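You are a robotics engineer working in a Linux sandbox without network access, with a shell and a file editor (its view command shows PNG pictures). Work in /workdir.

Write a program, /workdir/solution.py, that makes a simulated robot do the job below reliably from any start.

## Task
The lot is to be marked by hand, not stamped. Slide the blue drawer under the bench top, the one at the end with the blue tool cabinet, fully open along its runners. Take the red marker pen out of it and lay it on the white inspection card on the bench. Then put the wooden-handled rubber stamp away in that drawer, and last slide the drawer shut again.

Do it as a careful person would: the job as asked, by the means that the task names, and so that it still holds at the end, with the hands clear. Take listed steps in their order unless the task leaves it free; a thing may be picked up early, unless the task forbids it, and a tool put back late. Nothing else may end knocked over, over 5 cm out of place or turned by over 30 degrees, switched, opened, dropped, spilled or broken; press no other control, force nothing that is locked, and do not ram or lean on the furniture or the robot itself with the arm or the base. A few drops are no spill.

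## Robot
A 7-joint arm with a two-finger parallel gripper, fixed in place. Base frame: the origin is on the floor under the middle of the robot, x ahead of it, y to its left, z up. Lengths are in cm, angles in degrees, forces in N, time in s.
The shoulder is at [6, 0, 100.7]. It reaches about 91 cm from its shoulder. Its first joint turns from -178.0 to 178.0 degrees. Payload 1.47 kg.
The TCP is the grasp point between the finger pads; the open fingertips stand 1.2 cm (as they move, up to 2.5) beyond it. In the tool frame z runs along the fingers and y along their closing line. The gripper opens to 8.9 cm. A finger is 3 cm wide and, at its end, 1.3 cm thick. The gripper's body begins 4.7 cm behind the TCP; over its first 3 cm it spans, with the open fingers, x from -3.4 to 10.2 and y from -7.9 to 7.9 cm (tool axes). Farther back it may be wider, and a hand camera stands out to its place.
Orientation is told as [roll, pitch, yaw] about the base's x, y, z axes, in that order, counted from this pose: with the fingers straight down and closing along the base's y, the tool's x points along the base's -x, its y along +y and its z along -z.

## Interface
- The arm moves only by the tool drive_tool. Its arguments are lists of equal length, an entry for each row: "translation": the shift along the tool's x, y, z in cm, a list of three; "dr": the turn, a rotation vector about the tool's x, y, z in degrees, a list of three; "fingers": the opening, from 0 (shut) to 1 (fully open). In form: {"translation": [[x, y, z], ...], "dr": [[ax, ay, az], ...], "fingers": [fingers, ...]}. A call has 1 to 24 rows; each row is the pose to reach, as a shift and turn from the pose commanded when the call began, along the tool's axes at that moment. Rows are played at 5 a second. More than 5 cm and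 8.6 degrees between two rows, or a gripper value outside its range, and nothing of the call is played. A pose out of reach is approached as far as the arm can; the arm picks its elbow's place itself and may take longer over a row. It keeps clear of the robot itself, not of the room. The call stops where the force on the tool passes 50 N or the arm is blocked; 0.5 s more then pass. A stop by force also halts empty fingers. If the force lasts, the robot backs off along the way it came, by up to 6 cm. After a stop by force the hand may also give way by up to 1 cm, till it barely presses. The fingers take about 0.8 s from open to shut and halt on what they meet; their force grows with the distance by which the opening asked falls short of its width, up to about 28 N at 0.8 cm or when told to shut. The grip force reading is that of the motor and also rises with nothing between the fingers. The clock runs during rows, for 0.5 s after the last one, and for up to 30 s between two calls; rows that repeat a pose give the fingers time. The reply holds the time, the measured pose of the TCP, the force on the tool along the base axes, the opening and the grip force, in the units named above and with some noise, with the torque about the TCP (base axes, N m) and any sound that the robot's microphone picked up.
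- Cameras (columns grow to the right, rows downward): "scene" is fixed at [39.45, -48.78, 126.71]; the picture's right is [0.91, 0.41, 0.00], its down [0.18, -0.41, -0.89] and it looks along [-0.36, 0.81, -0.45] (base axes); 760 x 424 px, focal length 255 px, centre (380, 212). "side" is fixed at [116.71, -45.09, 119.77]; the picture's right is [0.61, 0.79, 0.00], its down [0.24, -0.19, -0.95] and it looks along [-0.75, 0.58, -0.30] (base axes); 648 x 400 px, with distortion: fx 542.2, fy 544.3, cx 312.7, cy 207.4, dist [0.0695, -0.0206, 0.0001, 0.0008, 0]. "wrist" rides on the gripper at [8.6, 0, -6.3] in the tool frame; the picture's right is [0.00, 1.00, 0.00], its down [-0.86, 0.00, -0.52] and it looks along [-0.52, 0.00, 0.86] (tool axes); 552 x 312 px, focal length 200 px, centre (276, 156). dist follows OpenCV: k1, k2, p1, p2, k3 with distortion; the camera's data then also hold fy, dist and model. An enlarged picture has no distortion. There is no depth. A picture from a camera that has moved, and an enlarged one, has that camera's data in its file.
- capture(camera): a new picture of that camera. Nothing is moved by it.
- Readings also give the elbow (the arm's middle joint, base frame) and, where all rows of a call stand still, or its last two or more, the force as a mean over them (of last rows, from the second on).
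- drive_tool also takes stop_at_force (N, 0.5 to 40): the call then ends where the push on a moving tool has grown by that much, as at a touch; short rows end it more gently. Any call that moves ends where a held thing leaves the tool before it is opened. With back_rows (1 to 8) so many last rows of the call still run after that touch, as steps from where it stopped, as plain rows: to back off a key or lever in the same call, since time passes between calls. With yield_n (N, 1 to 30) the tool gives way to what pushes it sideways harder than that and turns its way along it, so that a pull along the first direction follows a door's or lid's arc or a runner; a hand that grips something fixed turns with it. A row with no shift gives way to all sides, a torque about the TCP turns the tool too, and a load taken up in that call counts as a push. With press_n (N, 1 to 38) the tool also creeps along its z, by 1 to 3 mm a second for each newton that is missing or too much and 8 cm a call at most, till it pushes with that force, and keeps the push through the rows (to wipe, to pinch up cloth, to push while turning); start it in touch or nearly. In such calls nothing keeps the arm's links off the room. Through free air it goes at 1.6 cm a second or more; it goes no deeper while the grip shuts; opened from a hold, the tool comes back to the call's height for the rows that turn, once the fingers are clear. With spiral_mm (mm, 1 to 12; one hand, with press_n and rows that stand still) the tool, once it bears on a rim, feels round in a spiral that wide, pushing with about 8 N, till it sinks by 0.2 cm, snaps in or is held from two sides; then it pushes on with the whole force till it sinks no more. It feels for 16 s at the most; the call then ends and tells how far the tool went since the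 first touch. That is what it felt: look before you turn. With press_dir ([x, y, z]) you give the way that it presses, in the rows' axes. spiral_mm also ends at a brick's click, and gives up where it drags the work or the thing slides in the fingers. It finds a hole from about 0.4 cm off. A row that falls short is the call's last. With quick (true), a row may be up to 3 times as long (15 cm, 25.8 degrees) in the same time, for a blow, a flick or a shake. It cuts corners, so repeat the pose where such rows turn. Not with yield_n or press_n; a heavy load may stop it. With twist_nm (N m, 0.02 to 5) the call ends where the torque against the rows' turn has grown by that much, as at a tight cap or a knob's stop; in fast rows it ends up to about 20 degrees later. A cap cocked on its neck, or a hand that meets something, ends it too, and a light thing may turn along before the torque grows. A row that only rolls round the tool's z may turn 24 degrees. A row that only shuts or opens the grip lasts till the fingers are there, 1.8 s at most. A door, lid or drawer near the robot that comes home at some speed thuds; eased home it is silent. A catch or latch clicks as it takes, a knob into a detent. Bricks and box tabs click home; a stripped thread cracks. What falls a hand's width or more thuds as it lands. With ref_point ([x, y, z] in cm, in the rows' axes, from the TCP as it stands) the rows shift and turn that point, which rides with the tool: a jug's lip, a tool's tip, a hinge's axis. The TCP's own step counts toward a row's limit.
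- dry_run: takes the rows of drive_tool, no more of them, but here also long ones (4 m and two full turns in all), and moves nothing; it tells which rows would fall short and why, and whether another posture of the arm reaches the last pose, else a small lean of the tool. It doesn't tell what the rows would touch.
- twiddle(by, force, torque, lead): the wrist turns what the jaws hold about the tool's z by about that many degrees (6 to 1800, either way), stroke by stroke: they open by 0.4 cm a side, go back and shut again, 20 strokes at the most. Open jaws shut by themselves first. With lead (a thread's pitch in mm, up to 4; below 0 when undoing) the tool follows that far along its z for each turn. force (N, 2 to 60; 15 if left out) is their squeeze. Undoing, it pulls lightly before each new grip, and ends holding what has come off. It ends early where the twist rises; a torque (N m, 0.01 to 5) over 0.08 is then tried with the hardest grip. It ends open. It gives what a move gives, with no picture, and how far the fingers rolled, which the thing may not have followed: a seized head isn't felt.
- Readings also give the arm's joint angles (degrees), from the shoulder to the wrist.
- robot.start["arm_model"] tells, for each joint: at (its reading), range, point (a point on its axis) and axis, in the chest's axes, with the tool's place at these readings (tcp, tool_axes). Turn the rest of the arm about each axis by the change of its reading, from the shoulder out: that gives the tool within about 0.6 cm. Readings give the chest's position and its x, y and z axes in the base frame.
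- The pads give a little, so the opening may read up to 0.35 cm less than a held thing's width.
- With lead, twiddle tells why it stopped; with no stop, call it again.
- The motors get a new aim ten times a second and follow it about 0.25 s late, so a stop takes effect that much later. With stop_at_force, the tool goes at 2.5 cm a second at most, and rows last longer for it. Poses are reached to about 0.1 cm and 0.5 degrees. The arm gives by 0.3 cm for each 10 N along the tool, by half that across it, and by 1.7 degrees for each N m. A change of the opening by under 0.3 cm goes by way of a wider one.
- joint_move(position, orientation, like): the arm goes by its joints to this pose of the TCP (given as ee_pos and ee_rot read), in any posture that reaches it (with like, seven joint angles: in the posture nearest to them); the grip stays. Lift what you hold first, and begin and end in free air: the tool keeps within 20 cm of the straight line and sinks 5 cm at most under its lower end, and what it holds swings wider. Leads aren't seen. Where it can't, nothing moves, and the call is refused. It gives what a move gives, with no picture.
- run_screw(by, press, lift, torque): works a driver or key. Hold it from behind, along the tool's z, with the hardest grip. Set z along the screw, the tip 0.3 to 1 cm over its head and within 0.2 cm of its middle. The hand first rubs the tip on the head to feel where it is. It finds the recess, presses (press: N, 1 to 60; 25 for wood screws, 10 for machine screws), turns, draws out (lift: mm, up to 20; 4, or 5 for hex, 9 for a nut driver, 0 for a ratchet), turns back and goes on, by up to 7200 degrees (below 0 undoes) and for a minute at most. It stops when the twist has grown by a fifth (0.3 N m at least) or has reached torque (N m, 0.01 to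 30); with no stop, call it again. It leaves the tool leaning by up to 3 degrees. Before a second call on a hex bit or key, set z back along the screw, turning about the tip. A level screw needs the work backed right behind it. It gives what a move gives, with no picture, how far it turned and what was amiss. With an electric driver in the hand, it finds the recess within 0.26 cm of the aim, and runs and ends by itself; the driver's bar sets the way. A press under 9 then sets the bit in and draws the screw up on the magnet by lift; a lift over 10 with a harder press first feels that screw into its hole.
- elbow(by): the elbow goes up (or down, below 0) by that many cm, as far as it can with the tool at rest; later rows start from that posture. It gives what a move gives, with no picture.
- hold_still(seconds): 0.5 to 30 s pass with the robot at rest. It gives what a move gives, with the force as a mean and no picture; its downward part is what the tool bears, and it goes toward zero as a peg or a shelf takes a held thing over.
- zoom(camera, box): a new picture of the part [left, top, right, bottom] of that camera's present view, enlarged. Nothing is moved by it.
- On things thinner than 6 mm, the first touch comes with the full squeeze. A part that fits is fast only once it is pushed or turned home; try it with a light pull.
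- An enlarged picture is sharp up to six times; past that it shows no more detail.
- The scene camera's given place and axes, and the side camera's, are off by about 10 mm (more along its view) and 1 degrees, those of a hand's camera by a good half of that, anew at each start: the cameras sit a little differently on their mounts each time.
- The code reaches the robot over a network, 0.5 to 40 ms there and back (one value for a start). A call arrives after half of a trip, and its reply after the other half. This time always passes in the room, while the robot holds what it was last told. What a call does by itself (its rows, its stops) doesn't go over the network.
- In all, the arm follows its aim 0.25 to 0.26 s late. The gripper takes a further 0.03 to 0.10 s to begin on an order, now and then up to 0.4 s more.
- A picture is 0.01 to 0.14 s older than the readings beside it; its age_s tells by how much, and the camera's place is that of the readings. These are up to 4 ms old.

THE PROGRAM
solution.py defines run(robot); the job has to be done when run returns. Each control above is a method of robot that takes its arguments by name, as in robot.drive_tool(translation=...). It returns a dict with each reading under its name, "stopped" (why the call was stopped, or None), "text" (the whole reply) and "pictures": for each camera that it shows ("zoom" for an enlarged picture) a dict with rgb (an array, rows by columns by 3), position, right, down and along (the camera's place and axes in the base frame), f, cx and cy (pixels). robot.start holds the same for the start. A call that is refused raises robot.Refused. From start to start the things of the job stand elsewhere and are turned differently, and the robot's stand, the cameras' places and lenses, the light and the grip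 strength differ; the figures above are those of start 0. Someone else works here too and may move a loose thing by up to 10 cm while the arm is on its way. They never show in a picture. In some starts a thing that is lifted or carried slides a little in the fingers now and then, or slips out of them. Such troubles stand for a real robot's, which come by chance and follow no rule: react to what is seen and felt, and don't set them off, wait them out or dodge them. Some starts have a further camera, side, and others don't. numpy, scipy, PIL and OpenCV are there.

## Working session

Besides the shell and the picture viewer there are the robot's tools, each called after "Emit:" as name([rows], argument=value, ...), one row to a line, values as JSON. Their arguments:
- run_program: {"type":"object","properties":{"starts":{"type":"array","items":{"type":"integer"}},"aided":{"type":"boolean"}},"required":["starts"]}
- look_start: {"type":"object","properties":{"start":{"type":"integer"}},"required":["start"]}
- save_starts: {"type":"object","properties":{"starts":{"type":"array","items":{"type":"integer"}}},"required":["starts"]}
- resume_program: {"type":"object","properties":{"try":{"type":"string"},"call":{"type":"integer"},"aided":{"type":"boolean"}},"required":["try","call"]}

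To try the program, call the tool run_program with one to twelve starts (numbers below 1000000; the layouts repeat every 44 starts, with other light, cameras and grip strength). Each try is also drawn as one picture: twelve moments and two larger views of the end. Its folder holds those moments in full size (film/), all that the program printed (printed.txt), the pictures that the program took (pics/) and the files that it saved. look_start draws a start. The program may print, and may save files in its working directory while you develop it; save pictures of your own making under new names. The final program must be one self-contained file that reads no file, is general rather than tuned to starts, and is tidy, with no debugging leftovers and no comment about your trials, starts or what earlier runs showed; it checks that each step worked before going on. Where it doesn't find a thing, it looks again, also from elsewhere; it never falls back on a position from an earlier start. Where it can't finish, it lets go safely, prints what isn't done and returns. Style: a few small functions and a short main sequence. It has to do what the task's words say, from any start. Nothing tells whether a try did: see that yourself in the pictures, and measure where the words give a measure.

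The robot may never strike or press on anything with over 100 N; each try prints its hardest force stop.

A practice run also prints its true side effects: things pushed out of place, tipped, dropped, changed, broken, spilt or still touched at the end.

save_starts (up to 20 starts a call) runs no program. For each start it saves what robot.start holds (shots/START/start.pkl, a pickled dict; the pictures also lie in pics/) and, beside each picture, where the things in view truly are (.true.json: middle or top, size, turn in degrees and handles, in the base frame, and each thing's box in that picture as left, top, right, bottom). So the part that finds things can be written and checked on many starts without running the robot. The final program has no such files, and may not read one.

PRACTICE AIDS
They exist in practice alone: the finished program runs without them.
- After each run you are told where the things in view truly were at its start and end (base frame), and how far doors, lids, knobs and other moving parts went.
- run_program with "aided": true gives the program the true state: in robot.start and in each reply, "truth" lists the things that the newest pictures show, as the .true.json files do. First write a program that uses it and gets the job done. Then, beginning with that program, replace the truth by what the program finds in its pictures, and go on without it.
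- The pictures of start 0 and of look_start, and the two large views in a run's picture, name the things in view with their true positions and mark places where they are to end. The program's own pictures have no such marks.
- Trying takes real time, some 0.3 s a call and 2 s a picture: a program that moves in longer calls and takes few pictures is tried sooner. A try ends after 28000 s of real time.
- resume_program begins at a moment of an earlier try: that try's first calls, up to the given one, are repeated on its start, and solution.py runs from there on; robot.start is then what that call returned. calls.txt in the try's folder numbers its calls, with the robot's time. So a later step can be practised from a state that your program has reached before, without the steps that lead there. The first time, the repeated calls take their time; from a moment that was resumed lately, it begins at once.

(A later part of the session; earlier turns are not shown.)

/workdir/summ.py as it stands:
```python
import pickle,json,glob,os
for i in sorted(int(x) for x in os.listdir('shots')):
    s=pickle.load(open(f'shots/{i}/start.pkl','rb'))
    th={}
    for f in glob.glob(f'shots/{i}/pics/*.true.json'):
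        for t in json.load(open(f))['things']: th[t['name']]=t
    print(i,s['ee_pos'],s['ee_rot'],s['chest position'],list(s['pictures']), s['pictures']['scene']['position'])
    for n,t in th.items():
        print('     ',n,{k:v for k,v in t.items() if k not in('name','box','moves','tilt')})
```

```bash
cd /workdir; python3 summ.py | tail -82; mkdir -p v; cat > mont.py <<'E'
import cv2,sys,numpy as np
def mont(files,cols,out,scale=1,labels=None):
    ims=[cv2.imread(f) if isinstance(f,str) else f for f in files]
    h=max(i.shape[0] for i in ims); w=max(i.shape[1] for i in ims)
    rows=(len(ims)+cols-1)//cols
    M=np.zeros((rows*h,cols*w,3),np.uint8)
    for k,i in enumerate(ims):
        i=i.copy()
        l=labels[k] if labels else (files[k][-40:] if isinstance(files[k],str) else str(k))
        cv2.putText(i,str(l),(3,14),0,.45,(0,255,255),1)
        M[k//cols*h:k//cols*h+i.shape[0],k%cols*w:k%cols*w+i.shape[1]]=i
    if scale!=1: M=cv2.resize(M,None,fx=scale,fy=scale,interpolation=cv2.INTER_AREA if scale<1 else cv2.INTER_CUBIC)
    cv2.imwrite(out,M)
if __name__=='__main__':
    mont(sys.argv[4:],int(sys.argv[2]),sys.argv[1],float(sys.argv[3]))
E
python3 mont.py v/a.png 2 1 shots/{1,2,3,4,5,6}/pics/000_scene.png;python3 mont.py v/b.png 3 1 shots/{0,1,2,3,4,5,6,7,8,9,10,11}/pics/000_wrist.png
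```

```text
      rubber stamp {'centre': [48.8, 48.8, 88.9], 'size': [6.2, 3.2, 7.8], 'yaw': 7.0, 'foot_top_z': [85.0, 92.8], 'handles': [[48.8, 48.8, 91.1]]}
40 [47.24, -11.79, 113.29] [0.0, 0.0, 0.0] [0.0, 0.0, 100.7] ['scene', 'wrist', 'side'] [  5.49 -49.25 142.18]
      right bench drawer {'centre': [56.5, -57.0, 72.6], 'handles': [[36.6, -57.0, 74.5]], 'axis': [-1.0, 0.0, 0.0], 'now': 0.0, 'shut_open': [0.0, 38.0]}
      inspection card {'centre': [48.6, -64.9, 85.1], 'size': [12.7, 7.6, 0.2], 'yaw': -4.0, 'foot_top_z': [84.9, 85.3]}
      rubber stamp {'centre': [63.8, -20.5, 88.9], 'size': [6.2, 3.2, 7.8], 'yaw': -51.0, 'foot_top_z': [85.0, 92.8], 'handles': [[63.8, -20.5, 91.1]]}
      parts scale tare button {'centre': [72.4, 4.5, 86.9], 'handles': [[72.4, 4.5, 87.1]], 'axis': [0.0, 0.0, -1.0], 'now': -0.0, 'shut_open': [0.0, 0.2]}
41 [44.82, 0.22, 111.85] [-0.1, -0.2, 0.0] [0.03, -0.01, 100.7] ['scene', 'wrist', 'side'] [ 22.84 -64.09 142.53]
      right bench drawer {'centre': [80.3, 6.7, 72.6], 'handles': [[66.2, -7.3, 74.5]], 'axis': [-0.71, -0.71, 0.0], 'now': 0.0, 'shut_open': [0.0, 38.0]}
      inspection card {'centre': [85.3, -2.8, 85.1], 'size': [12.7, 7.6, 0.2], 'yaw': 14.0, 'foot_top_z': [84.9, 85.3]}
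      rubber stamp {'centre': [69.4, 26.5, 88.9], 'size': [6.2, 3.2, 7.8], 'yaw': -172.0, 'foot_top_z': [85.0, 92.8], 'handles': [[69.4, 26.5, 91.1]]}
42 [39.02, -3.62, 114.27] [0.0, 0.0, 0.0] [0.0, -0.01, 100.7] ['scene', 'wrist', 'side'] [  5.35 -49.11 142.23]
      right bench drawer {'centre': [61.5, -52.0, 72.6], 'handles': [[41.6, -52.0, 74.5]], 'axis': [-1.0, 0.0, 0.0], 'now': 0.0, 'shut_open': [0.0, 38.0]}
      inspection card {'centre': [79.6, -42.6, 85.1], 'size': [12.7, 7.6, 0.2], 'yaw': -164.0, 'foot_top_z': [84.9, 85.3]}
      rubber stamp {'centre': [50.3, -43.5, 88.9], 'size': [6.2, 3.2, 7.8], 'yaw': -152.0, 'foot_top_z': [85.0, 92.8], 'handles': [[50.3, -43.5, 91.1]]}
43 [39.16, 24.62, 112.96] [0.0, 0.0, 0.0] [-0.0, 0.01, 100.71] ['scene', 'wrist', 'side'] [ 39.3  -64.08 142.43]
      right bench drawer {'centre': [62.0, 61.5, 72.6], 'handles': [[62.0, 41.6, 74.5]], 'axis': [0.0, -1.0, 0.0], 'now': 0.0, 'shut_open': [0.0, 38.0]}
      inspection card {'centre': [41.2, 64.7, 85.1], 'size': [12.7, 7.6, 0.2], 'yaw': 1.0, 'foot_top_z': [84.9, 85.3]}
      rubber stamp {'centre': [45.4, 50.0, 88.9], 'size': [6.2, 3.2, 7.8], 'yaw': 73.0, 'foot_top_z': [85.0, 92.8], 'handles': [[45.4, 50.0, 91.1]]}
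44 [39.06, 2.62, 112.44] [0.1, 0.0, -0.1] [0.01, 0.01, 100.72] ['scene', 'wrist', 'side'] [ 39.72 -48.71 126.68]
      right bench drawer {'centre': [62.0, 51.5, 72.6], 'handles': [[62.0, 31.6, 74.5]], 'axis': [0.0, -1.0, 0.0], 'now': 0.0, 'shut_open': [0.0, 38.0]}
      inspection card {'centre': [41.4, 39.3, 85.1], 'size': [12.7, 7.6, 0.2], 'yaw': -74.0, 'foot_top_z': [84.9, 85.3]}
      rubber stamp {'centre': [37.0, 48.6, 88.9], 'size': [6.2, 3.2, 7.8], 'yaw': 0.0, 'foot_top_z': [85.0, 92.8], 'handles': [[37.0, 48.6, 91.1]]}
45 [35.8, -0.79, 110.98] [0.0, 0.0, 0.0] [-0.0, 0.0, 100.7] ['scene', 'wrist', 'side'] [  5.85 -63.81 127.02]
      right bench drawer {'centre': [94.4, 6.8, 72.6], 'handles': [[80.3, -7.3, 74.5]], 'axis': [-0.71, -0.71, 0.0], 'now': 0.0, 'shut_open': [0.0, 38.0]}
      inspection card {'centre': [73.9, 10.6, 85.1], 'size': [12.7, 7.6, 0.2], 'yaw': 179.0, 'foot_top_z': [84.9, 85.3]}
      rubber stamp {'centre': [79.5, 22.7, 88.9], 'size': [6.2, 3.2, 7.8], 'yaw': 163.0, 'foot_top_z': [85.0, 92.8], 'handles': [[79.5, 22.7, 91.1]]}
46 [39.7, 23.74, 105.26] [0.0, 0.0, 0.0] [0.0, -0.0, 100.7] ['scene', 'wrist', 'side'] [  5.18 -63.58 126.92]
      right bench drawer {'centre': [94.4, -7.4, 72.6], 'handles': [[80.3, -21.5, 74.5]], 'axis': [-0.71, -0.71, 0.0], 'now': 0.0, 'shut_open': [0.0, 38.0]}
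      inspection card {'centre': [86.3, -3.3, 85.1], 'size': [12.7, 7.6, 0.2], 'yaw': -97.0, 'foot_top_z': [84.9, 85.3]}
      rubber stamp {'centre': [84.4, 22.6, 88.9], 'size': [6.2, 3.2, 7.8], 'yaw': -3.0, 'foot_top_z': [85.0, 92.8], 'handles': [[84.4, 22.6, 91.1]]}
47 [45.78, -6.33, 107.97] [0.0, 0.0, 0.0] [0.01, 0.0, 100.71] ['scene', 'wrist', 'side'] [  4.74 -63.54 127.12]
      right bench drawer {'centre': [62.0, 51.5, 72.6], 'handles': [[62.0, 31.6, 74.5]], 'axis': [0.0, -1.0, 0.0], 'now': 0.0, 'shut_open': [0.0, 38.0]}
      inspection card {'centre': [60.3, 65.5, 85.1], 'size': [12.7, 7.6, 0.2], 'yaw': 3.0, 'foot_top_z': [84.9, 85.3]}
      rubber stamp {'centre': [46.1, 63.2, 88.9], 'size': [6.2, 3.2, 7.8], 'yaw': 49.0, 'foot_top_z': [85.0, 92.8], 'handles': [[46.1, 63.2, 91.1]]}
48 [1.56, -37.05, 106.55] [0.0, 0.0, 0.0] [-0.01, -0.02, 100.71] ['scene', 'wrist', 'side'] [ 40.67  63.72 142.96]
      right bench drawer {'centre': [61.5, -52.0, 72.6], 'handles': [[41.6, -52.0, 74.5]], 'axis': [-1.0, 0.0, 0.0], 'now': 0.0, 'shut_open': [0.0, 38.0]}
      inspection card {'centre': [56.6, -65.9, 85.1], 'size': [12.7, 7.6, 0.2], 'yaw': 126.0, 'foot_top_z': [84.9, 85.3]}
      rubber stamp {'centre': [74.0, -16.6, 88.9], 'size': [6.2, 3.2, 7.8], 'yaw': 16.0, 'foot_top_z': [85.0, 92.8], 'handles': [[74.0, -16.6, 91.1]]}
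49 [37.92, 9.88, 110.22] [0.0, 0.0, 0.0] [-0.01, 0.01, 100.71] ['scene', 'wrist', 'side'] [  6.33 -49.9  126.68]
      right bench drawer {'centre': [80.3, -7.4, 72.6], 'handles': [[66.2, -21.5, 74.5]], 'axis': [-0.71, -0.71, 0.0], 'now': 0.0, 'shut_open': [0.0, 38.0]}
      inspection card {'centre': [69.9, -6.8, 85.1], 'size': [12.7, 7.6, 0.2], 'yaw': 101.0, 'foot_top_z': [84.9, 85.3]}
      rubber stamp {'centre': [63.9, 5.0, 88.9], 'size': [6.2, 3.2, 7.8], 'yaw': -118.0, 'foot_top_z': [85.0, 92.8], 'handles': [[63.9, 5.0, 91.1]]}
50 [39.11, -16.27, 112.91] [0.0, 0.0, 0.0] [-0.01, 0.0, 100.7] ['scene', 'wrist', 'side'] [  5.17 -49.23 142.11]
      right bench drawer {'centre': [80.3, -7.4, 72.6], 'handles': [[66.2, -21.5, 74.5]], 'axis': [-0.71, -0.71, 0.0], 'now': 0.0, 'shut_open': [0.0, 38.0]}
      inspection card {'centre': [57.9, -2.6, 85.1], 'size': [12.7, 7.6, 0.2], 'yaw': -144.0, 'foot_top_z': [84.9, 85.3]}
      rubber stamp {'centre': [68.7, -5.9, 88.9], 'size': [6.2, 3.2, 7.8], 'yaw': -33.0, 'foot_top_z': [85.0, 92.8], 'handles': [[68.7, -5.9, 91.1]]}
51 [38.69, 6.57, 107.13] [0.0, 0.0, 0.0] [0.01, -0.0, 100.7] ['scene', 'wrist', 'side'] [  6.16 -49.12 126.97]
      right bench drawer {'centre': [57.0, 66.5, 72.6], 'handles': [[57.0, 46.6, 74.5]], 'axis': [0.0, -1.0, 0.0], 'now': 0.0, 'shut_open': [0.0, 38.0]}
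      inspection card {'centre': [66.1, 60.0, 85.1], 'size': [12.7, 7.6, 0.2], 'yaw': 105.0, 'foot_top_z': [84.9, 85.3]}
      rubber stamp {'centre': [33.3, 57.3, 88.9], 'size': [6.2, 3.2, 7.8], 'yaw': -23.0, 'foot_top_z': [85.0, 92.8], 'handles': [[33.3, 57.3, 91.1]]}
52 [38.97, 4.19, 113.1] [0.0, 0.0, 0.0] [-0.02, -0.03, 100.68] ['scene', 'wrist', 'side'] [ 22.61 -48.79 126.74]
      right bench drawer {'centre': [57.0, 56.5, 72.6], 'handles': [[57.0, 36.6, 74.5]], 'axis': [0.0, -1.0, 0.0], 'now': 0.0, 'shut_open': [0.0, 38.0]}
      inspection card {'centre': [67.5, 50.1, 85.1], 'size': [12.7, 7.6, 0.2], 'yaw': 168.0, 'foot_top_z': [84.9, 85.3]}
      rubber stamp {'centre': [49.3, 50.1, 88.9], 'size': [6.2, 3.2, 7.8], 'yaw': 87.0, 'foot_top_z': [85.0, 92.8], 'handles': [[49.3, 50.1, 91.1]]}
53 [39.02, 35.35, 112.28] [0.0, 0.0, 0.0] [0.01, 0.0, 100.71] ['scene', 'wrist', 'side'] [  5.12 -63.57 142.91]
      right bench drawer {'centre': [86.5, 23.0, 72.6], 'handles': [[66.6, 23.0, 74.5]], 'axis': [-1.0, 0.0, 0.0], 'now': 0.0, 'shut_open': [0.0, 38.0]}
      inspection card {'centre': [80.1, 0.7, 85.1], 'size': [12.7, 7.6, 0.2], 'yaw': -82.0, 'foot_top_z': [84.9, 85.3]}
      rubber stamp {'centre': [76.0, 46.3, 88.9], 'size': [6.2, 3.2, 7.8], 'yaw': -139.0, 'foot_top_z': [85.0, 92.8], 'handles': [[76.0, 46.3, 91.1]]}
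54 [8.81, -49.62, 109.61] [0.0, 0.0, 0.0] [-0.02, -0.01, 100.7] ['scene', 'wrist', 'side'] [ 40.43  48.72 126.73]
      right bench drawer {'centre': [56.5, -67.0, 72.6], 'handles': [[36.6, -67.0, 74.5]], 'axis': [-1.0, 0.0, 0.0], 'now': 0.0, 'shut_open': [0.0, 38.0]}
      inspection card {'centre': [65.3, -53.3, 85.1], 'size': [12.7, 7.6, 0.2], 'yaw': -167.0, 'foot_top_z': [84.9, 85.3]}
      rubber stamp {'centre': [62.6, -65.4, 88.9], 'size': [6.2, 3.2, 7.8], 'yaw': -105.0, 'foot_top_z': [85.0, 92.8], 'handles': [[62.6, -65.4, 91.1]]}
55 [14.23, -47.21, 110.77] [0.0, 0.0, 0.0] [-0.02, 0.01, 100.71] ['scene', 'wrist', 'side'] [  5.21 -63.91 126.37]
      right bench drawer {'centre': [61.5, -52.0, 72.6], 'handles': [[41.6, -52.0, 74.5]], 'axis': [-1.0, 0.0, 0.0], 'now': 0.0, 'shut_open': [0.0, 38.0]}
      inspection card {'centre': [60.0, -60.4, 85.1], 'size': [12.7, 7.6, 0.2], 'yaw': 38.0, 'foot_top_z': [84.9, 85.3]}
      rubber stamp {'centre': [57.2, -32.3, 88.9], 'size': [6.2, 3.2, 7.8], 'yaw': -153.0, 'foot_top_z': [85.0, 92.8], 'handles': [[57.2, -32.3, 91.1]]}
56 [-11.14, 36.42, 109.41] [0.0, 0.0, 0.0] [0.01, -0.01, 100.71] ['scene', 'wrist', 'side'] [ 21.58  64.56 142.01]
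      right bench drawer {'centre': [0.4, 80.3, 72.6], 'handles': [[14.4, 66.2, 74.5]], 'axis': [0.71, -0.71, 0.0], 'now': 0.0, 'shut_open': [0.0, 38.0]}
      inspection card {'centre': [-2.2, 69.5, 85.1], 'size': [12.7, 7.6, 0.2], 'yaw': 120.0, 'foot_top_z': [84.9, 85.3]}
      rubber stamp {'centre': [13.0, 75.4, 88.9], 'size': [6.2, 3.2, 7.8], 'yaw': -55.0, 'foot_top_z': [85.0, 92.8], 'handles': [[13.0, 75.4, 91.1]]}
57 [46.0, 5.06, 104.27] [0.0, 0.0, 0.0] [-0.0, 0.01, 100.7] ['scene', 'wrist', 'side'] [ 22.93 -63.86 127.1 ]
      right bench drawer {'centre': [57.0, 56.5, 72.6], 'handles': [[57.0, 36.6, 74.5]], 'axis': [0.0, -1.0, 0.0], 'now': 0.0, 'shut_open': [0.0, 38.0]}
      inspection card {'centre': [73.2, 51.0, 85.1], 'size': [12.7, 7.6, 0.2], 'yaw': 86.0, 'foot_top_z': [84.9, 85.3]}
      rubber stamp {'centre': [23.1, 64.1, 88.9], 'size': [6.2, 3.2, 7.8], 'yaw': -21.0, 'foot_top_z': [85.0, 92.8], 'handles': [[23.1, 64.1, 91.1]]}
58 [2.86, -38.85, 107.87] [0.0, 0.0, 0.0] [-0.0, -0.01, 100.7] ['scene', 'wrist', 'side'] [ 40.64  48.92 142.55]
      right bench drawer {'centre': [56.5, -57.0, 72.6], 'handles': [[36.6, -57.0, 74.5]], 'axis': [-1.0, 0.0, 0.0], 'now': 0.0, 'shut_open': [0.0, 38.0]}
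      inspection card {'centre': [71.0, -53.6, 85.1], 'size': [12.7, 7.6, 0.2], 'yaw': -127.0, 'foot_top_z': [84.9, 85.3]}
      rubber stamp {'centre': [72.1, -23.4, 88.9], 'size': [6.2, 3.2, 7.8], 'yaw': -141.0, 'foot_top_z': [85.0, 92.8], 'handles': [[72.1, -23.4, 91.1]]}
59 [46.25, -2.57, 114.25] [0.0, 0.0, -0.1] [0.01, -0.01, 100.69] ['scene', 'wrist', 'side'] [ 40.74 -49.09 126.45]
      right bench drawer {'centre': [80.3, -0.4, 72.6], 'handles': [[66.2, -14.4, 74.5]], 'axis': [-0.71, -0.71, 0.0], 'now': 0.0, 'shut_open': [0.0, 38.0]}
      inspection card {'centre': [62.8, -0.8, 85.1], 'size': [12.7, 7.6, 0.2], 'yaw': -24.0, 'foot_top_z': [84.9, 85.3]}
      rubber stamp {'centre': [85.5, 0.8, 88.9], 'size': [6.2, 3.2, 7.8], 'yaw': 130.0, 'foot_top_z': [85.0, 92.8], 'handles': [[85.5, 0.8, 91.1]]}
```

View /workdir/v/a.png

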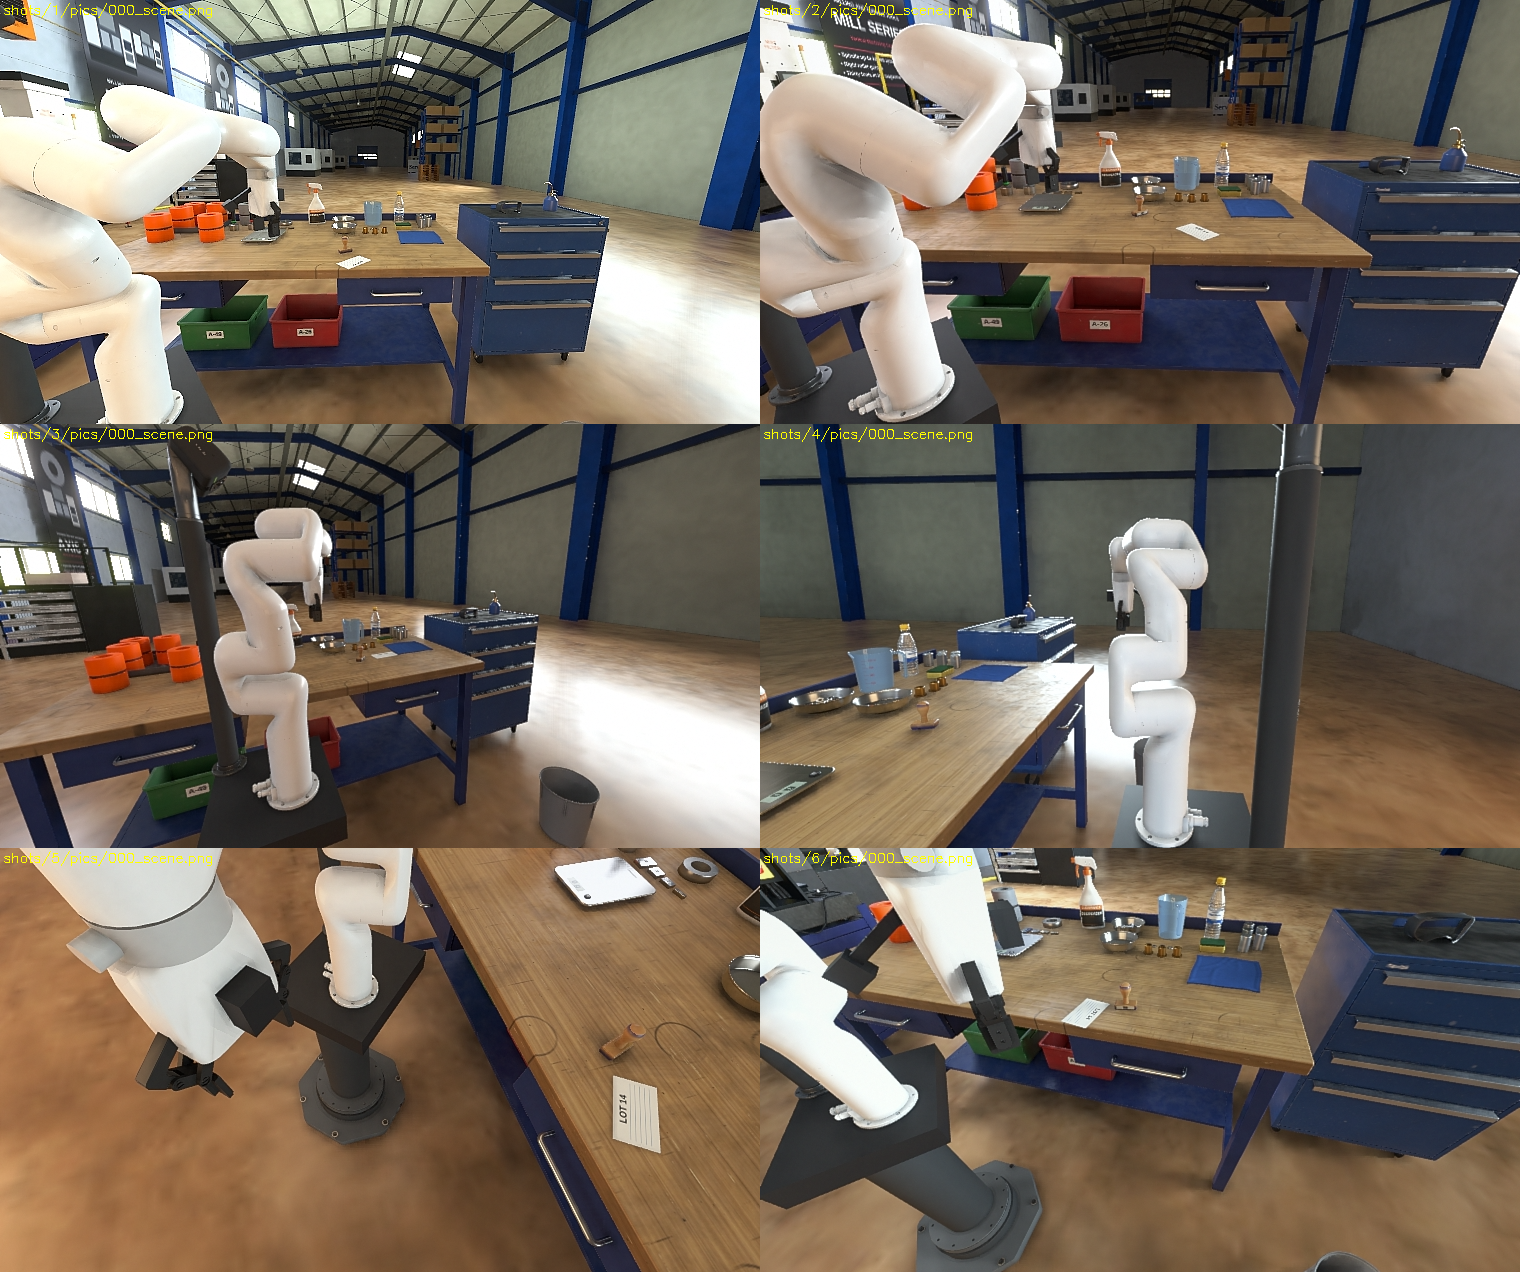

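View /workdir/v/b.png

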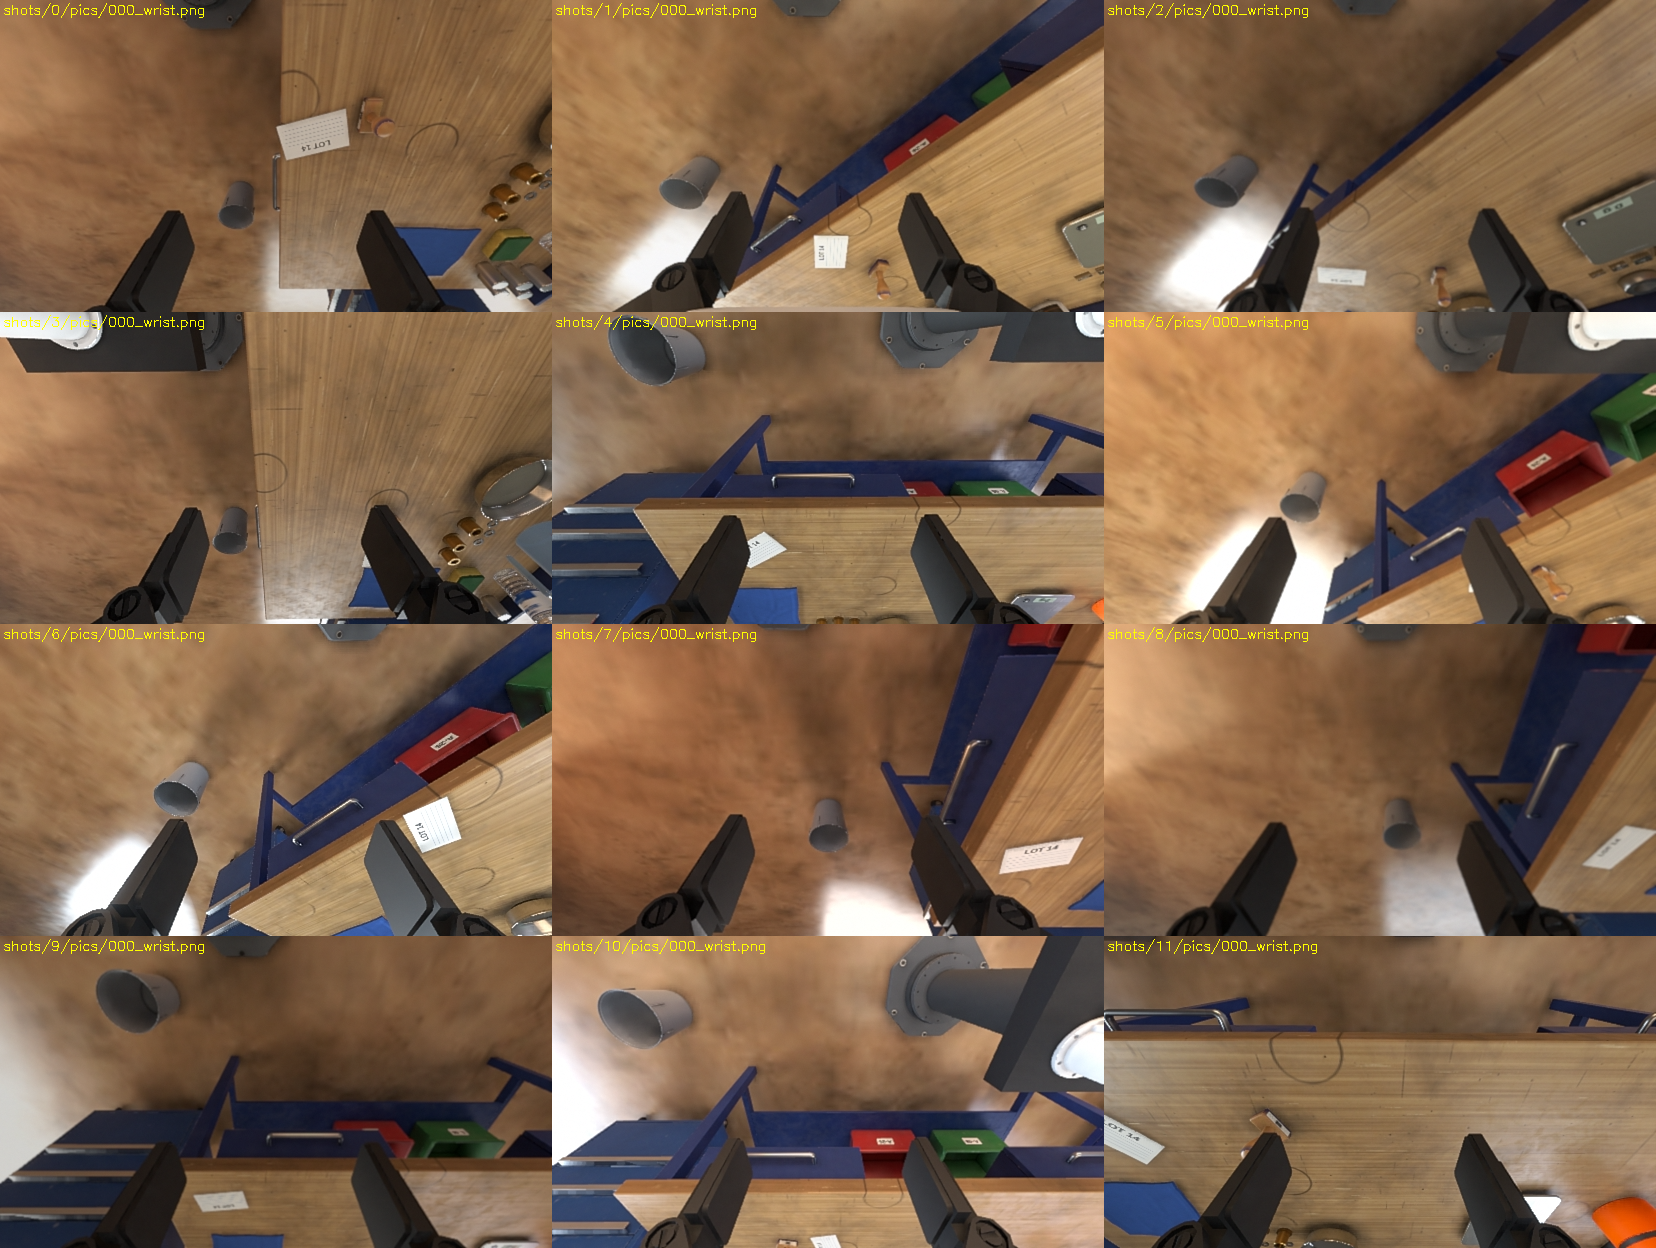

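```bash
cd /workdir; cat > lib0.py <<'E'
import numpy as np, cv2, pickle
from scipy.spatial.transform import Rotation as Rot, Slerp
R0=np.diag([-1.,1,-1]); UP=np.array([0,0,1.])
def unit(v): v=np.asarray(v,float); return v/np.linalg.norm(v)
def rot_of(r): return Rot.from_euler('xyz',r['ee_rot'],degrees=True).as_matrix()@R0
def rpy(R): return Rot.from_matrix(R@R0).as_euler('xyz',degrees=True).tolist()
def axes(z,x):
    z=unit(z); x=unit(x-z*(x@z)); return np.c_[x,np.cross(z,x),z]
def turn(a,d): return Rot.from_rotvec(unit(a)*d,degrees=True).as_matrix()
class Arm:
    def __init__(s,robot):
        s.r=robot; s.last=robot.start; s.f=1.; s.log=[]
    @property
    def p(s): return np.array(s.last['ee_pos'],float)
    @property
    def R(s): return rot_of(s.last)
    def note(s,r,tag=''):
        if 'ee_pos' in r: s.last=r
        print(tag,r['text'].replace('\n',' | ')[:520], list(r.get('pictures',{})))
        s.log.append((tag,r)); return r
    def go(s,p,R=None,f=None,step=3,tag='go',**kw):
        R=s.R if R is None else R
        if f is not None: s.f=f
        p0,Ra=s.p,s.R
        d=Ra.T@(np.array(p)-p0); w=Rot.from_matrix(Ra.T@R).as_rotvec(degrees=True)
        n=int(max(1,np.ceil(np.linalg.norm(d)/step),np.ceil(np.linalg.norm(w)/7)))
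        if n>24:
            r=s.go(p0+(np.array(p)-p0)/2,Ra@Rot.from_rotvec(w/2,degrees=True).as_matrix(),step=step,tag=tag,**kw)
            return r if r['stopped'] else s.go(p,R,step=step,tag=tag,**kw)
        t=np.arange(1,n+1)[:,None]/n
        return s.note(s.r.drive_tool(translation=(t*d).tolist(),dr=(t*w).tolist(),fingers=[s.f]*n,**kw),tag)
    def jm(s,p,R,like=None):
        kw={} if like is None else dict(like=list(like))
        return s.note(s.r.joint_move(position=list(map(float,p)),orientation=rpy(R),**kw),'jm')
    def cap(s,tag,cam='wrist'): return s.note(s.r.capture(camera=cam),tag)
    def zoom(s,tag,box,cam='wrist'): return s.note(s.r.zoom(camera=cam,box=box),tag)
def cam_pose(eye,target,xhint):
    "tool pose with the camera at eye looking at target"
    C=axes(np.array(target)-eye,xhint)
    R=C@turn([0,1,0],31.2)
    return eye-R@np.array([8.6,0,-6.3]),R
def proj(pic,P):
    d=np.asarray(P,float)-pic['position']
    return np.stack([pic['cx']+pic['f']*(d@pic['right'])/(d@pic['along']),pic['cy']+pic['f']*(d@pic['down'])/(d@pic['along'])],-1)
E
cat lib0.py > solution.py; cat >> solution.py <<'E'
def run(robot):
    a=Arm(robot)
    T={t['name']:t for t in robot.start['truth']}
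    print(T)
    h=np.array(T['right bench drawer']['handles'][0]); out=unit(T['right bench drawer']['axis']); right=np.cross(UP,out)
    st=np.array(T['rubber stamp']['centre'])
    try:
        a.go(a.p+[0,0,3])
        p,R=cam_pose(st+[-12,-12,22],st,-unit([1,1,0])); a.go(p,R); r=a.cap('stamp')
        u,v=proj(r['pictures']['wrist'],st); a.zoom('stampz',[u-69,v-39,u+69,v+39])
        p,R=cam_pose(h+out*28+UP*22-right*8,h,-right); a.go(p+UP*12,R); a.cap('h0'); a.go(p,R); a.cap('h1')
        a.zoom('h1z',[138,78,414,234])
        t=np.radians(55); z=-(out*np.sin(t)+UP*np.cos(t)); R=axes(z,-right)
        a.go(h-z*8,R,f=.45); a.cap('pre'); a.cap('pre','side')
        a.go(h-z*.3,R,stop_at_force=8); a.cap('at'); 
        u,v=proj(a.cap('at','side')['pictures']['side'],h); a.zoom('atz',[u-81,v-70,u+81,v+30],'side')
        a.go(a.p,R,f=0)
        a.go(a.p+out*3,R,step=1)
        a.go(a.p+out*15,R,step=2,yield_n=8)
        a.go(a.p+out*15,R,step=2,yield_n=8)
        a.go(a.p+out*8,R,step=1,stop_at_force=15)
        a.cap('open','side');a.cap('open','scene')
        a.go(a.p,f=.45); a.go(a.p-z*8)
        a.go(a.p+UP*20)
        c=h+out*18; c[2]=67
        p,R=cam_pose(c+UP*42-right*6,c,-right); a.go(p,R,f=1); a.cap('in')
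        a.zoom('inz',[138,78,414,234])
        p,R=cam_pose(c+UP*35-right*22,c,-right); a.go(p,R); a.cap('in2')
        a.cap('open','side');a.cap('open','scene')
    finally:
        pickle.dump(a.log,open('log.pkl','wb'))
E
```

```text
(no output)
```

Emit:
run_program(starts=[0], aided=true)

```text
start 0: the program ran to its end; ended at 32 s after 33 calls; force stops 0; side effects: none; picture: runs/004_start0/film.png
truly, at the start (base frame, cm): right bench drawer middle [62.0, 51.5, 72.6], slid to 0.0 (shut 0.0, open 38.0); inspection card middle [41.4, 39.3, 85.1], turned -74.0 degrees; rubber stamp middle [37.0, 48.6, 88.9], turned 0.0 degrees
truly, at the end (base frame, cm): right bench drawer middle [62.0, 13.5, 72.6], slid to 38.0 (shut 0.0, open 38.0); marker pen middle [50.0, 1.9, 70.3], turned 5.0 degrees; inspection card middle [41.4, 39.3, 85.1], turned -74.0 degrees; rubber stamp middle [37.0, 48.6, 88.9], turned 0.0 degrees; bench drawer right top [62.0, 20.0, 69.4], turned 0.0 degrees; pen middle [50.0, 7.9, 69.9], turned -8.0 degrees; ruler middle [62.0, 23.0, 69.5], turned 2.0 degrees; insulating tape middle [49.0, 32.0, 70.3], turned 0.0 degrees; masking tape middle [74.0, 9.0, 70.6], turned 0.0 degrees
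truly, parts that move: right bench drawer slides from 0 (shut) to 380 (open) mm: 0 at the start, 0 to 380 on the way, 380 at the end
ool changed by as much as was asked; the comman []
open taken ['side']
open taken ['scene']
go clock: 24.8 | ee_pos: [61.79, -6.58, 74.6] | ee_rot: [55.3, 0.2, -0.6] | ft_force: [-0.3, -1.6, 0.1] | mean force: [-0.19, -1.11, -0.31] | wrist_torque: [0.0, 0.02, 0.07] | finger_gap: 3.99 | grip_force: 0.1 | joint angles: [107.2, -110.4, -86.6, 81.4, -55.7, 83.2, -174.8] | elbow: [19.09, -24.79, 90.79] | joints allow a turn about the tool's z of: [360.0, 0.0] | chest position: [-0.0, -0.0, 100.7] | chest axes: [[1.0, 0.0, 0.0], [0.0, 1.0, 0.0], [0.0, 0.0, 1.0]] []
go clock: 25.9 | ee_pos: [61.76, -12.84, 79.24] | ee_rot: [55.3, 0.3, -0.6] | ft_force: [0.7, 0.2, 0.2] | wrist_torque: [0.01, -0.01, -0.03] | finger_gap: 4.02 | grip_force: 0.0 | joint angles: [109.3, -110.0, -75.6, 72.1, -57.9, 95.6, -175.4] | elbow: [20.05, -25.01, 91.94] | joints allow a turn about the tool's z of: [360.0, 0.0] | chest position: [-0.0, -0.0, 100.7] | chest axes: [[1.0, 0.0, 0.0], [0.0, 1.0, 0.0], [0.0, 0.0, 1.0]] []
go clock: 27.9 | ee_pos: [61.5, -12.9, 99.3] | ee_rot: [55.2, 0.3, -0.6] | ft_force: [0.1, -0.7, -0.1] | wrist_torque: [0.04, -0.01, 0.04] | finger_gap: 4.02 | grip_force: 0.1 | joint angles: [112.8, -93.3, -66.0, 67.6, -45.4, 103.4, -163.5] | elbow: [21.6, -25.21, 100.89] | joints allow a turn about the tool's z of: [360.0, -10.0] | chest position: [-0.0, -0.0, 100.7] | chest axes: [[1.0, 0.0, 0.0], [0.0, 1.0, 0.0], [0.0, 0.0, 1.0]] []
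go clock: 30.4 | ee_pos: [61.61, 13.68, 100.04] | ee_rot: [0.0, 22.9, 0.3] | ft_force: [-0.5, 1.1, -0.4] | wrist_torque: [-0.05, 0.0, 0.02] | finger_gap: 8.87 | grip_force: 0.0 | joint angles: [176.5, -65.9, -95.9, 26.5, -61.8, 129.4, -149.9] | elbow: [33.45, 3.58, 112.48] | joints allow a turn about the tool's z of: [320.0, -20.0] | chest position: [-0.0, 0.01, 100.7] | chest axes: [[1.0, 0.0002, 0.0], [-0.0002, 1.0, -0.0001], [0.0, 0.0001, 1.0]] []
in taken ['wrist']
inz 2.00 times; it has an f, cx and cy of its own ['zoom']
go clock: 32.1 | ee_pos: [48.86, 13.3, 95.62] | ee_rot: [-0.1, -1.1, -0.3] | ft_force: [0.6, 0.0, 0.0] | wrist_torque: [0.05, -0.01, 0.02] | finger_gap: 8.87 | grip_force: 0.0 | joint angles: [120.4, -68.7, -70.5, 117.7, -63.0, 95.7, -116.4] | elbow: [23.92, -20.72, 113.25] | joints allow a turn about the tool's z of: [330.0, -60.0] | chest position: [-0.01, -0.01, 100.7] | chest axes: [[1.0, 0.0, 0.0001], [0.0, 1.0, 0.0001], [-0.0001, -0.0001, 1.0]] []
in2 taken ['wrist']
open taken ['side']
open taken ['scene']
```

```bash
cd /workdir; ls runs/004_start0 runs/004_start0/*/; cut -c1-330 runs/004_start0/printed.txt | head -40; cat runs/004_start0/calls.txt | head -8 | cut -c1-200
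```

```text
runs/004_start0:
calls.txt
film
film.png
log.pkl
pics
printed.txt
solution.py

runs/004_start0/film/:
00_0s.png
01_7s.png
02_7s.png
03_14s.png
04_20s.png
05_20s.png
06_24s.png
07_24s.png
08_30s.png
09_32s.png
10_32s.png
11_32s.png

runs/004_start0/pics/:
000_scene.json
000_scene.png
000_side.json
000_side.png
000_wrist.json
000_wrist.png
003_wrist.json
003_wrist.png
004_zoom.json
004_zoom.png
007_wrist.json
007_wrist.png
009_wrist.json
009_wrist.png
010_zoom.json
010_zoom.png
012_wrist.json
012_wrist.png
013_side.json
013_side.png
016_wrist.json
016_wrist.png
017_side.json
017_side.png
018_zoom.json
018_zoom.png
025_side.json
025_side.png
026_scene.json
026_scene.png
032_wrist.json
032_wrist.png
033_zoom.json
033_zoom.png
035_wrist.json
035_wrist.png
036_side.json
036_side.png
037_scene.json
037_scene.png
{'right bench drawer': {'name': 'right bench drawer', 'centre': [62.0, 51.5, 72.6], 'handles': [[62.0, 31.6, 74.5]], 'moves': 'slides', 'axis': [0.0, -1.0, 0.0], 'now': 0.0, 'shut_open': [0.0, 38.0]}, 'inspection card': {'name': 'inspection card', 'centre': [41.4, 39.3, 85.1], 'size': [12.7, 7.6, 0.2], 'yaw': -74.0, 'tilt': 0, '
go clock: 0.8 | ee_pos: [33.4, 32.02, 116.85] | ee_rot: [0.0, 0.0, 0.0] | ft_force: [0.8, -0.5, -0.2] | wrist_torque: [-0.04, 0.0, -0.01] | finger_gap: 8.85 | grip_force: 0.1 | joint angles: [49.2, -7.8, 0.3, 92.1, 0.0, 95.7, -130.6] | elbow: [6.73, 0.87, 130.29] | joints allow a turn about the tool's z of: [310.0, -40.0] | ches
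go clock: 2.7 | ee_pos: [31.36, 43.15, 105.74] | ee_rot: [-0.1, -6.4, 45.2] | ft_force: [0.6, 0.3, -0.3] | wrist_torque: [-0.01, -0.03, 0.0] | finger_gap: 8.85 | grip_force: 0.0 | joint angles: [54.9, -1.0, 5.4, 104.8, -1.8, 70.1, -164.4] | elbow: [8.35, 4.28, 130.28] | joints allow a turn about the tool's z of: [340.0, -10.0] |
stamp taken ['wrist']
stampz 4.00 times; it has an f, cx and cy of its own ['zoom']
go clock: 6.6 | ee_pos: [60.14, 10.59, 103.16] | ee_rot: [53.5, 11.1, 14.8] | ft_force: [-0.6, 0.2, 0.1] | wrist_torque: [-0.04, 0.0, 0.0] | finger_gap: 8.85 | grip_force: 0.1 | joint angles: [128.8, -65.5, -94.3, 74.4, -11.0, 91.7, -164.2] | elbow: [26.74, -17.76, 112.72] | joints allow a turn about the tool's z of: [360.0, -30
h0 taken ['wrist']
go clock: 8.1 | ee_pos: [60.24, 10.22, 91.14] | ee_rot: [53.3, 11.4, 14.8] | ft_force: [0.2, 0.1, 0.1] | wrist_torque: [0.0, -0.01, -0.02] | finger_gap: 8.85 | grip_force: 0.1 | joint angles: [126.2, -77.8, -95.8, 82.2, -22.8, 84.3, -166.7] | elbow: [26.85, -20.28, 106.34] | joints allow a turn about the tool's z of: [360.0, -20
h1 taken ['wrist']
h1z 2.00 times; it has an f, cx and cy of its own ['zoom']
go clock: 10.1 | ee_pos: [62.1, 25.03, 78.83] | ee_rot: [55.1, 0.3, 0.1] | ft_force: [-0.2, -0.3, -0.2] | wrist_torque: [-0.01, 0.04, 0.01] | finger_gap: 4.01 | grip_force: 0.0 | joint angles: [131.7, -87.7, -106.0, 102.0, -37.9, 37.8, -159.4] | elbow: [29.38, -18.75, 100.61] | joints allow a turn about the tool's z of: [360.0, 
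pre taken ['wrist']
pre taken ['side']
go clock: 13.7 | ee_pos: [61.97, 31.35, 74.81] | ee_rot: [55.0, -0.2, -0.3] | ft_force: [0.3, -2.1, 1.0] | wrist_torque: [0.06, -0.01, 0.0] | finger_gap: 4.01 | grip_force: 0.1 | joint angles: [141.3, -91.3, -109.6, 97.5, -40.9, 30.8, -157.2] | elbow: [31.98, -14.46, 98.3] | joints allow a turn about the tool's z of: [360.0, -30
at taken ['wrist']
at taken ['side']
atz 4.01 times; it has an f, cx and cy of its own ['zoom']
go clock: 15.0 | ee_pos: [61.82, 31.55, 74.6] | ee_rot: [55.0, -0.2, -0.1] | ft_force: [-0.9, 1.2, 0.8] | wrist_torque: [0.09, -0.32, -0.1] | finger_gap: 1.16 | grip_force: 28.3 | joint angles: [141.6, -91.4, -109.7, 97.5, -41.1, 30.6, -157.3] | elbow: [32.32, -14.26, 98.4] | joints allow a turn about the tool's z of: [360.0, -3
go clock: 16.1 | ee_pos: [61.8, 28.58, 74.61] | ee_rot: [54.9, -0.1, 0.1] | ft_force: [1.2, 4.8, 0.2] | wrist_torque: [0.06, -0.19, 0.12] | finger_gap: 1.16 | grip_force: 27.8 | joint angles: [137.3, -91.5, -109.3, 99.1, -40.9, 33.0, -159.1] | elbow: [31.24, -16.19, 98.39] | joints allow a turn about the tool's z of: [360.0, -20
go clock: 18.3 | ee_pos: [61.81, 13.51, 74.61] | ee_rot: [54.9, 0.1, 0.3] | ft_force: [1.4, 1.8, 0.3] | wrist_torque: [0.0, -0.11, 0.2] | finger_gap: 1.16 | grip_force: 28.1 | joint angles: [119.3, -92.4, -106.9, 100.4, -38.6, 47.9, -169.8] | elbow: [24.82, -23.03, 98.08] | joints allow a turn about the tool's z of: [360.0, -10.
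go clock: 20.4 | ee_pos: [61.8, -1.48, 74.62] | ee_rot: [54.8, 0.1, 0.4] | ft_force: [4.1, 3.2, -0.5] | wrist_torque: [0.01, -0.08, 0.34] | finger_gap: 1.16 | grip_force: 28.2 | joint angles: [108.7, -98.9, -99.4, 88.9, -43.0, 69.5, -177.0] | elbow: [19.73, -25.73, 95.33] | joints allow a turn about the tool's z of: [360.0, 0.0]
go clock: 23.6 | ee_pos: [61.78, -6.49, 74.65] | ee_rot: [55.5, -0.2, -0.1] | ft_force: [1.0, 1.2, -1.0] | wrist_torque: [0.01, -0.01, 0.18] | finger_gap: 1.16 | grip_force: 28.0 | joint angles: [107.3, -110.5, -86.5, 81.3, -55.6, 83.4, -175.4] | elbow: [19.2, -24.95, 90.47] | joints allow a turn about the tool's z of: [360.0, 0
open taken ['side']
open taken ['scene']
go clock: 24.8 | ee_pos: [61.79, -6.58, 74.6] | ee_rot: [55.3, 0.2, -0.6] | ft_force: [-0.3, -1.6, 0.1] | mean force: [-0.19, -1.11, -0.31] | wrist_torque: [0.0, 0.02, 0.07] | finger_gap: 3.99 | grip_force: 0.1 | joint angles: [107.2, -110.4, -86.6, 81.4, -55.7, 83.2, -174.8] | elbow: [19.09, -24.79, 90.79] | joints allow a turn
go clock: 25.9 | ee_pos: [61.76, -12.84, 79.24] | ee_rot: [55.3, 0.3, -0.6] | ft_force: [0.7, 0.2, 0.2] | wrist_torque: [0.01, -0.01, -0.03] | finger_gap: 4.02 | grip_force: 0.0 | joint angles: [109.3, -110.0, -75.6, 72.1, -57.9, 95.6, -175.4] | elbow: [20.05, -25.01, 91.94] | joints allow a turn about the tool's z of: [360.0, 0
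go clock: 27.9 | ee_pos: [61.5, -12.9, 99.3] | ee_rot: [55.2, 0.3, -0.6] | ft_force: [0.1, -0.7, -0.1] | wrist_torque: [0.04, -0.01, 0.04] | finger_gap: 4.02 | grip_force: 0.1 | joint angles: [112.8, -93.3, -66.0, 67.6, -45.4, 103.4, -163.5] | elbow: [21.6, -25.21, 100.89] | joints allow a turn about the tool's z of: [360.0, -10
go clock: 30.4 | ee_pos: [61.61, 13.68, 100.04] | ee_rot: [0.0, 22.9, 0.3] | ft_force: [-0.5, 1.1, -0.4] | wrist_torque: [-0.05, 0.0, 0.02] | finger_gap: 8.87 | grip_force: 0.0 | joint angles: [176.5, -65.9, -95.9, 26.5, -61.8, 129.4, -149.9] | elbow: [33.45, 3.58, 112.48] | joints allow a turn about the tool's z of: [320.0, -20
in taken ['wrist']
inz 2.00 times; it has an f, cx and cy of its own ['zoom']
go clock: 32.1 | ee_pos: [48.86, 13.3, 95.62] | ee_rot: [-0.1, -1.1, -0.3] | ft_force: [0.6, 0.0, 0.0] | wrist_torque: [0.05, -0.01, 0.02] | finger_gap: 8.87 | grip_force: 0.0 | joint angles: [120.4, -68.7, -70.5, 117.7, -63.0, 95.7, -116.4] | elbow: [23.92, -20.72, 113.25] | joints allow a turn about the tool's z of: [330.0, -6
in2 taken ['wrist']
open taken ['side']
open taken ['scene']
1 0.8 s drive_tool
2 2.7 s drive_tool
3 2.8 s capture
4 2.8 s zoom
5 6.6 s drive_tool
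6 6.6 s capture
7 8.1 s drive_tool
8 8.1 s capture
```

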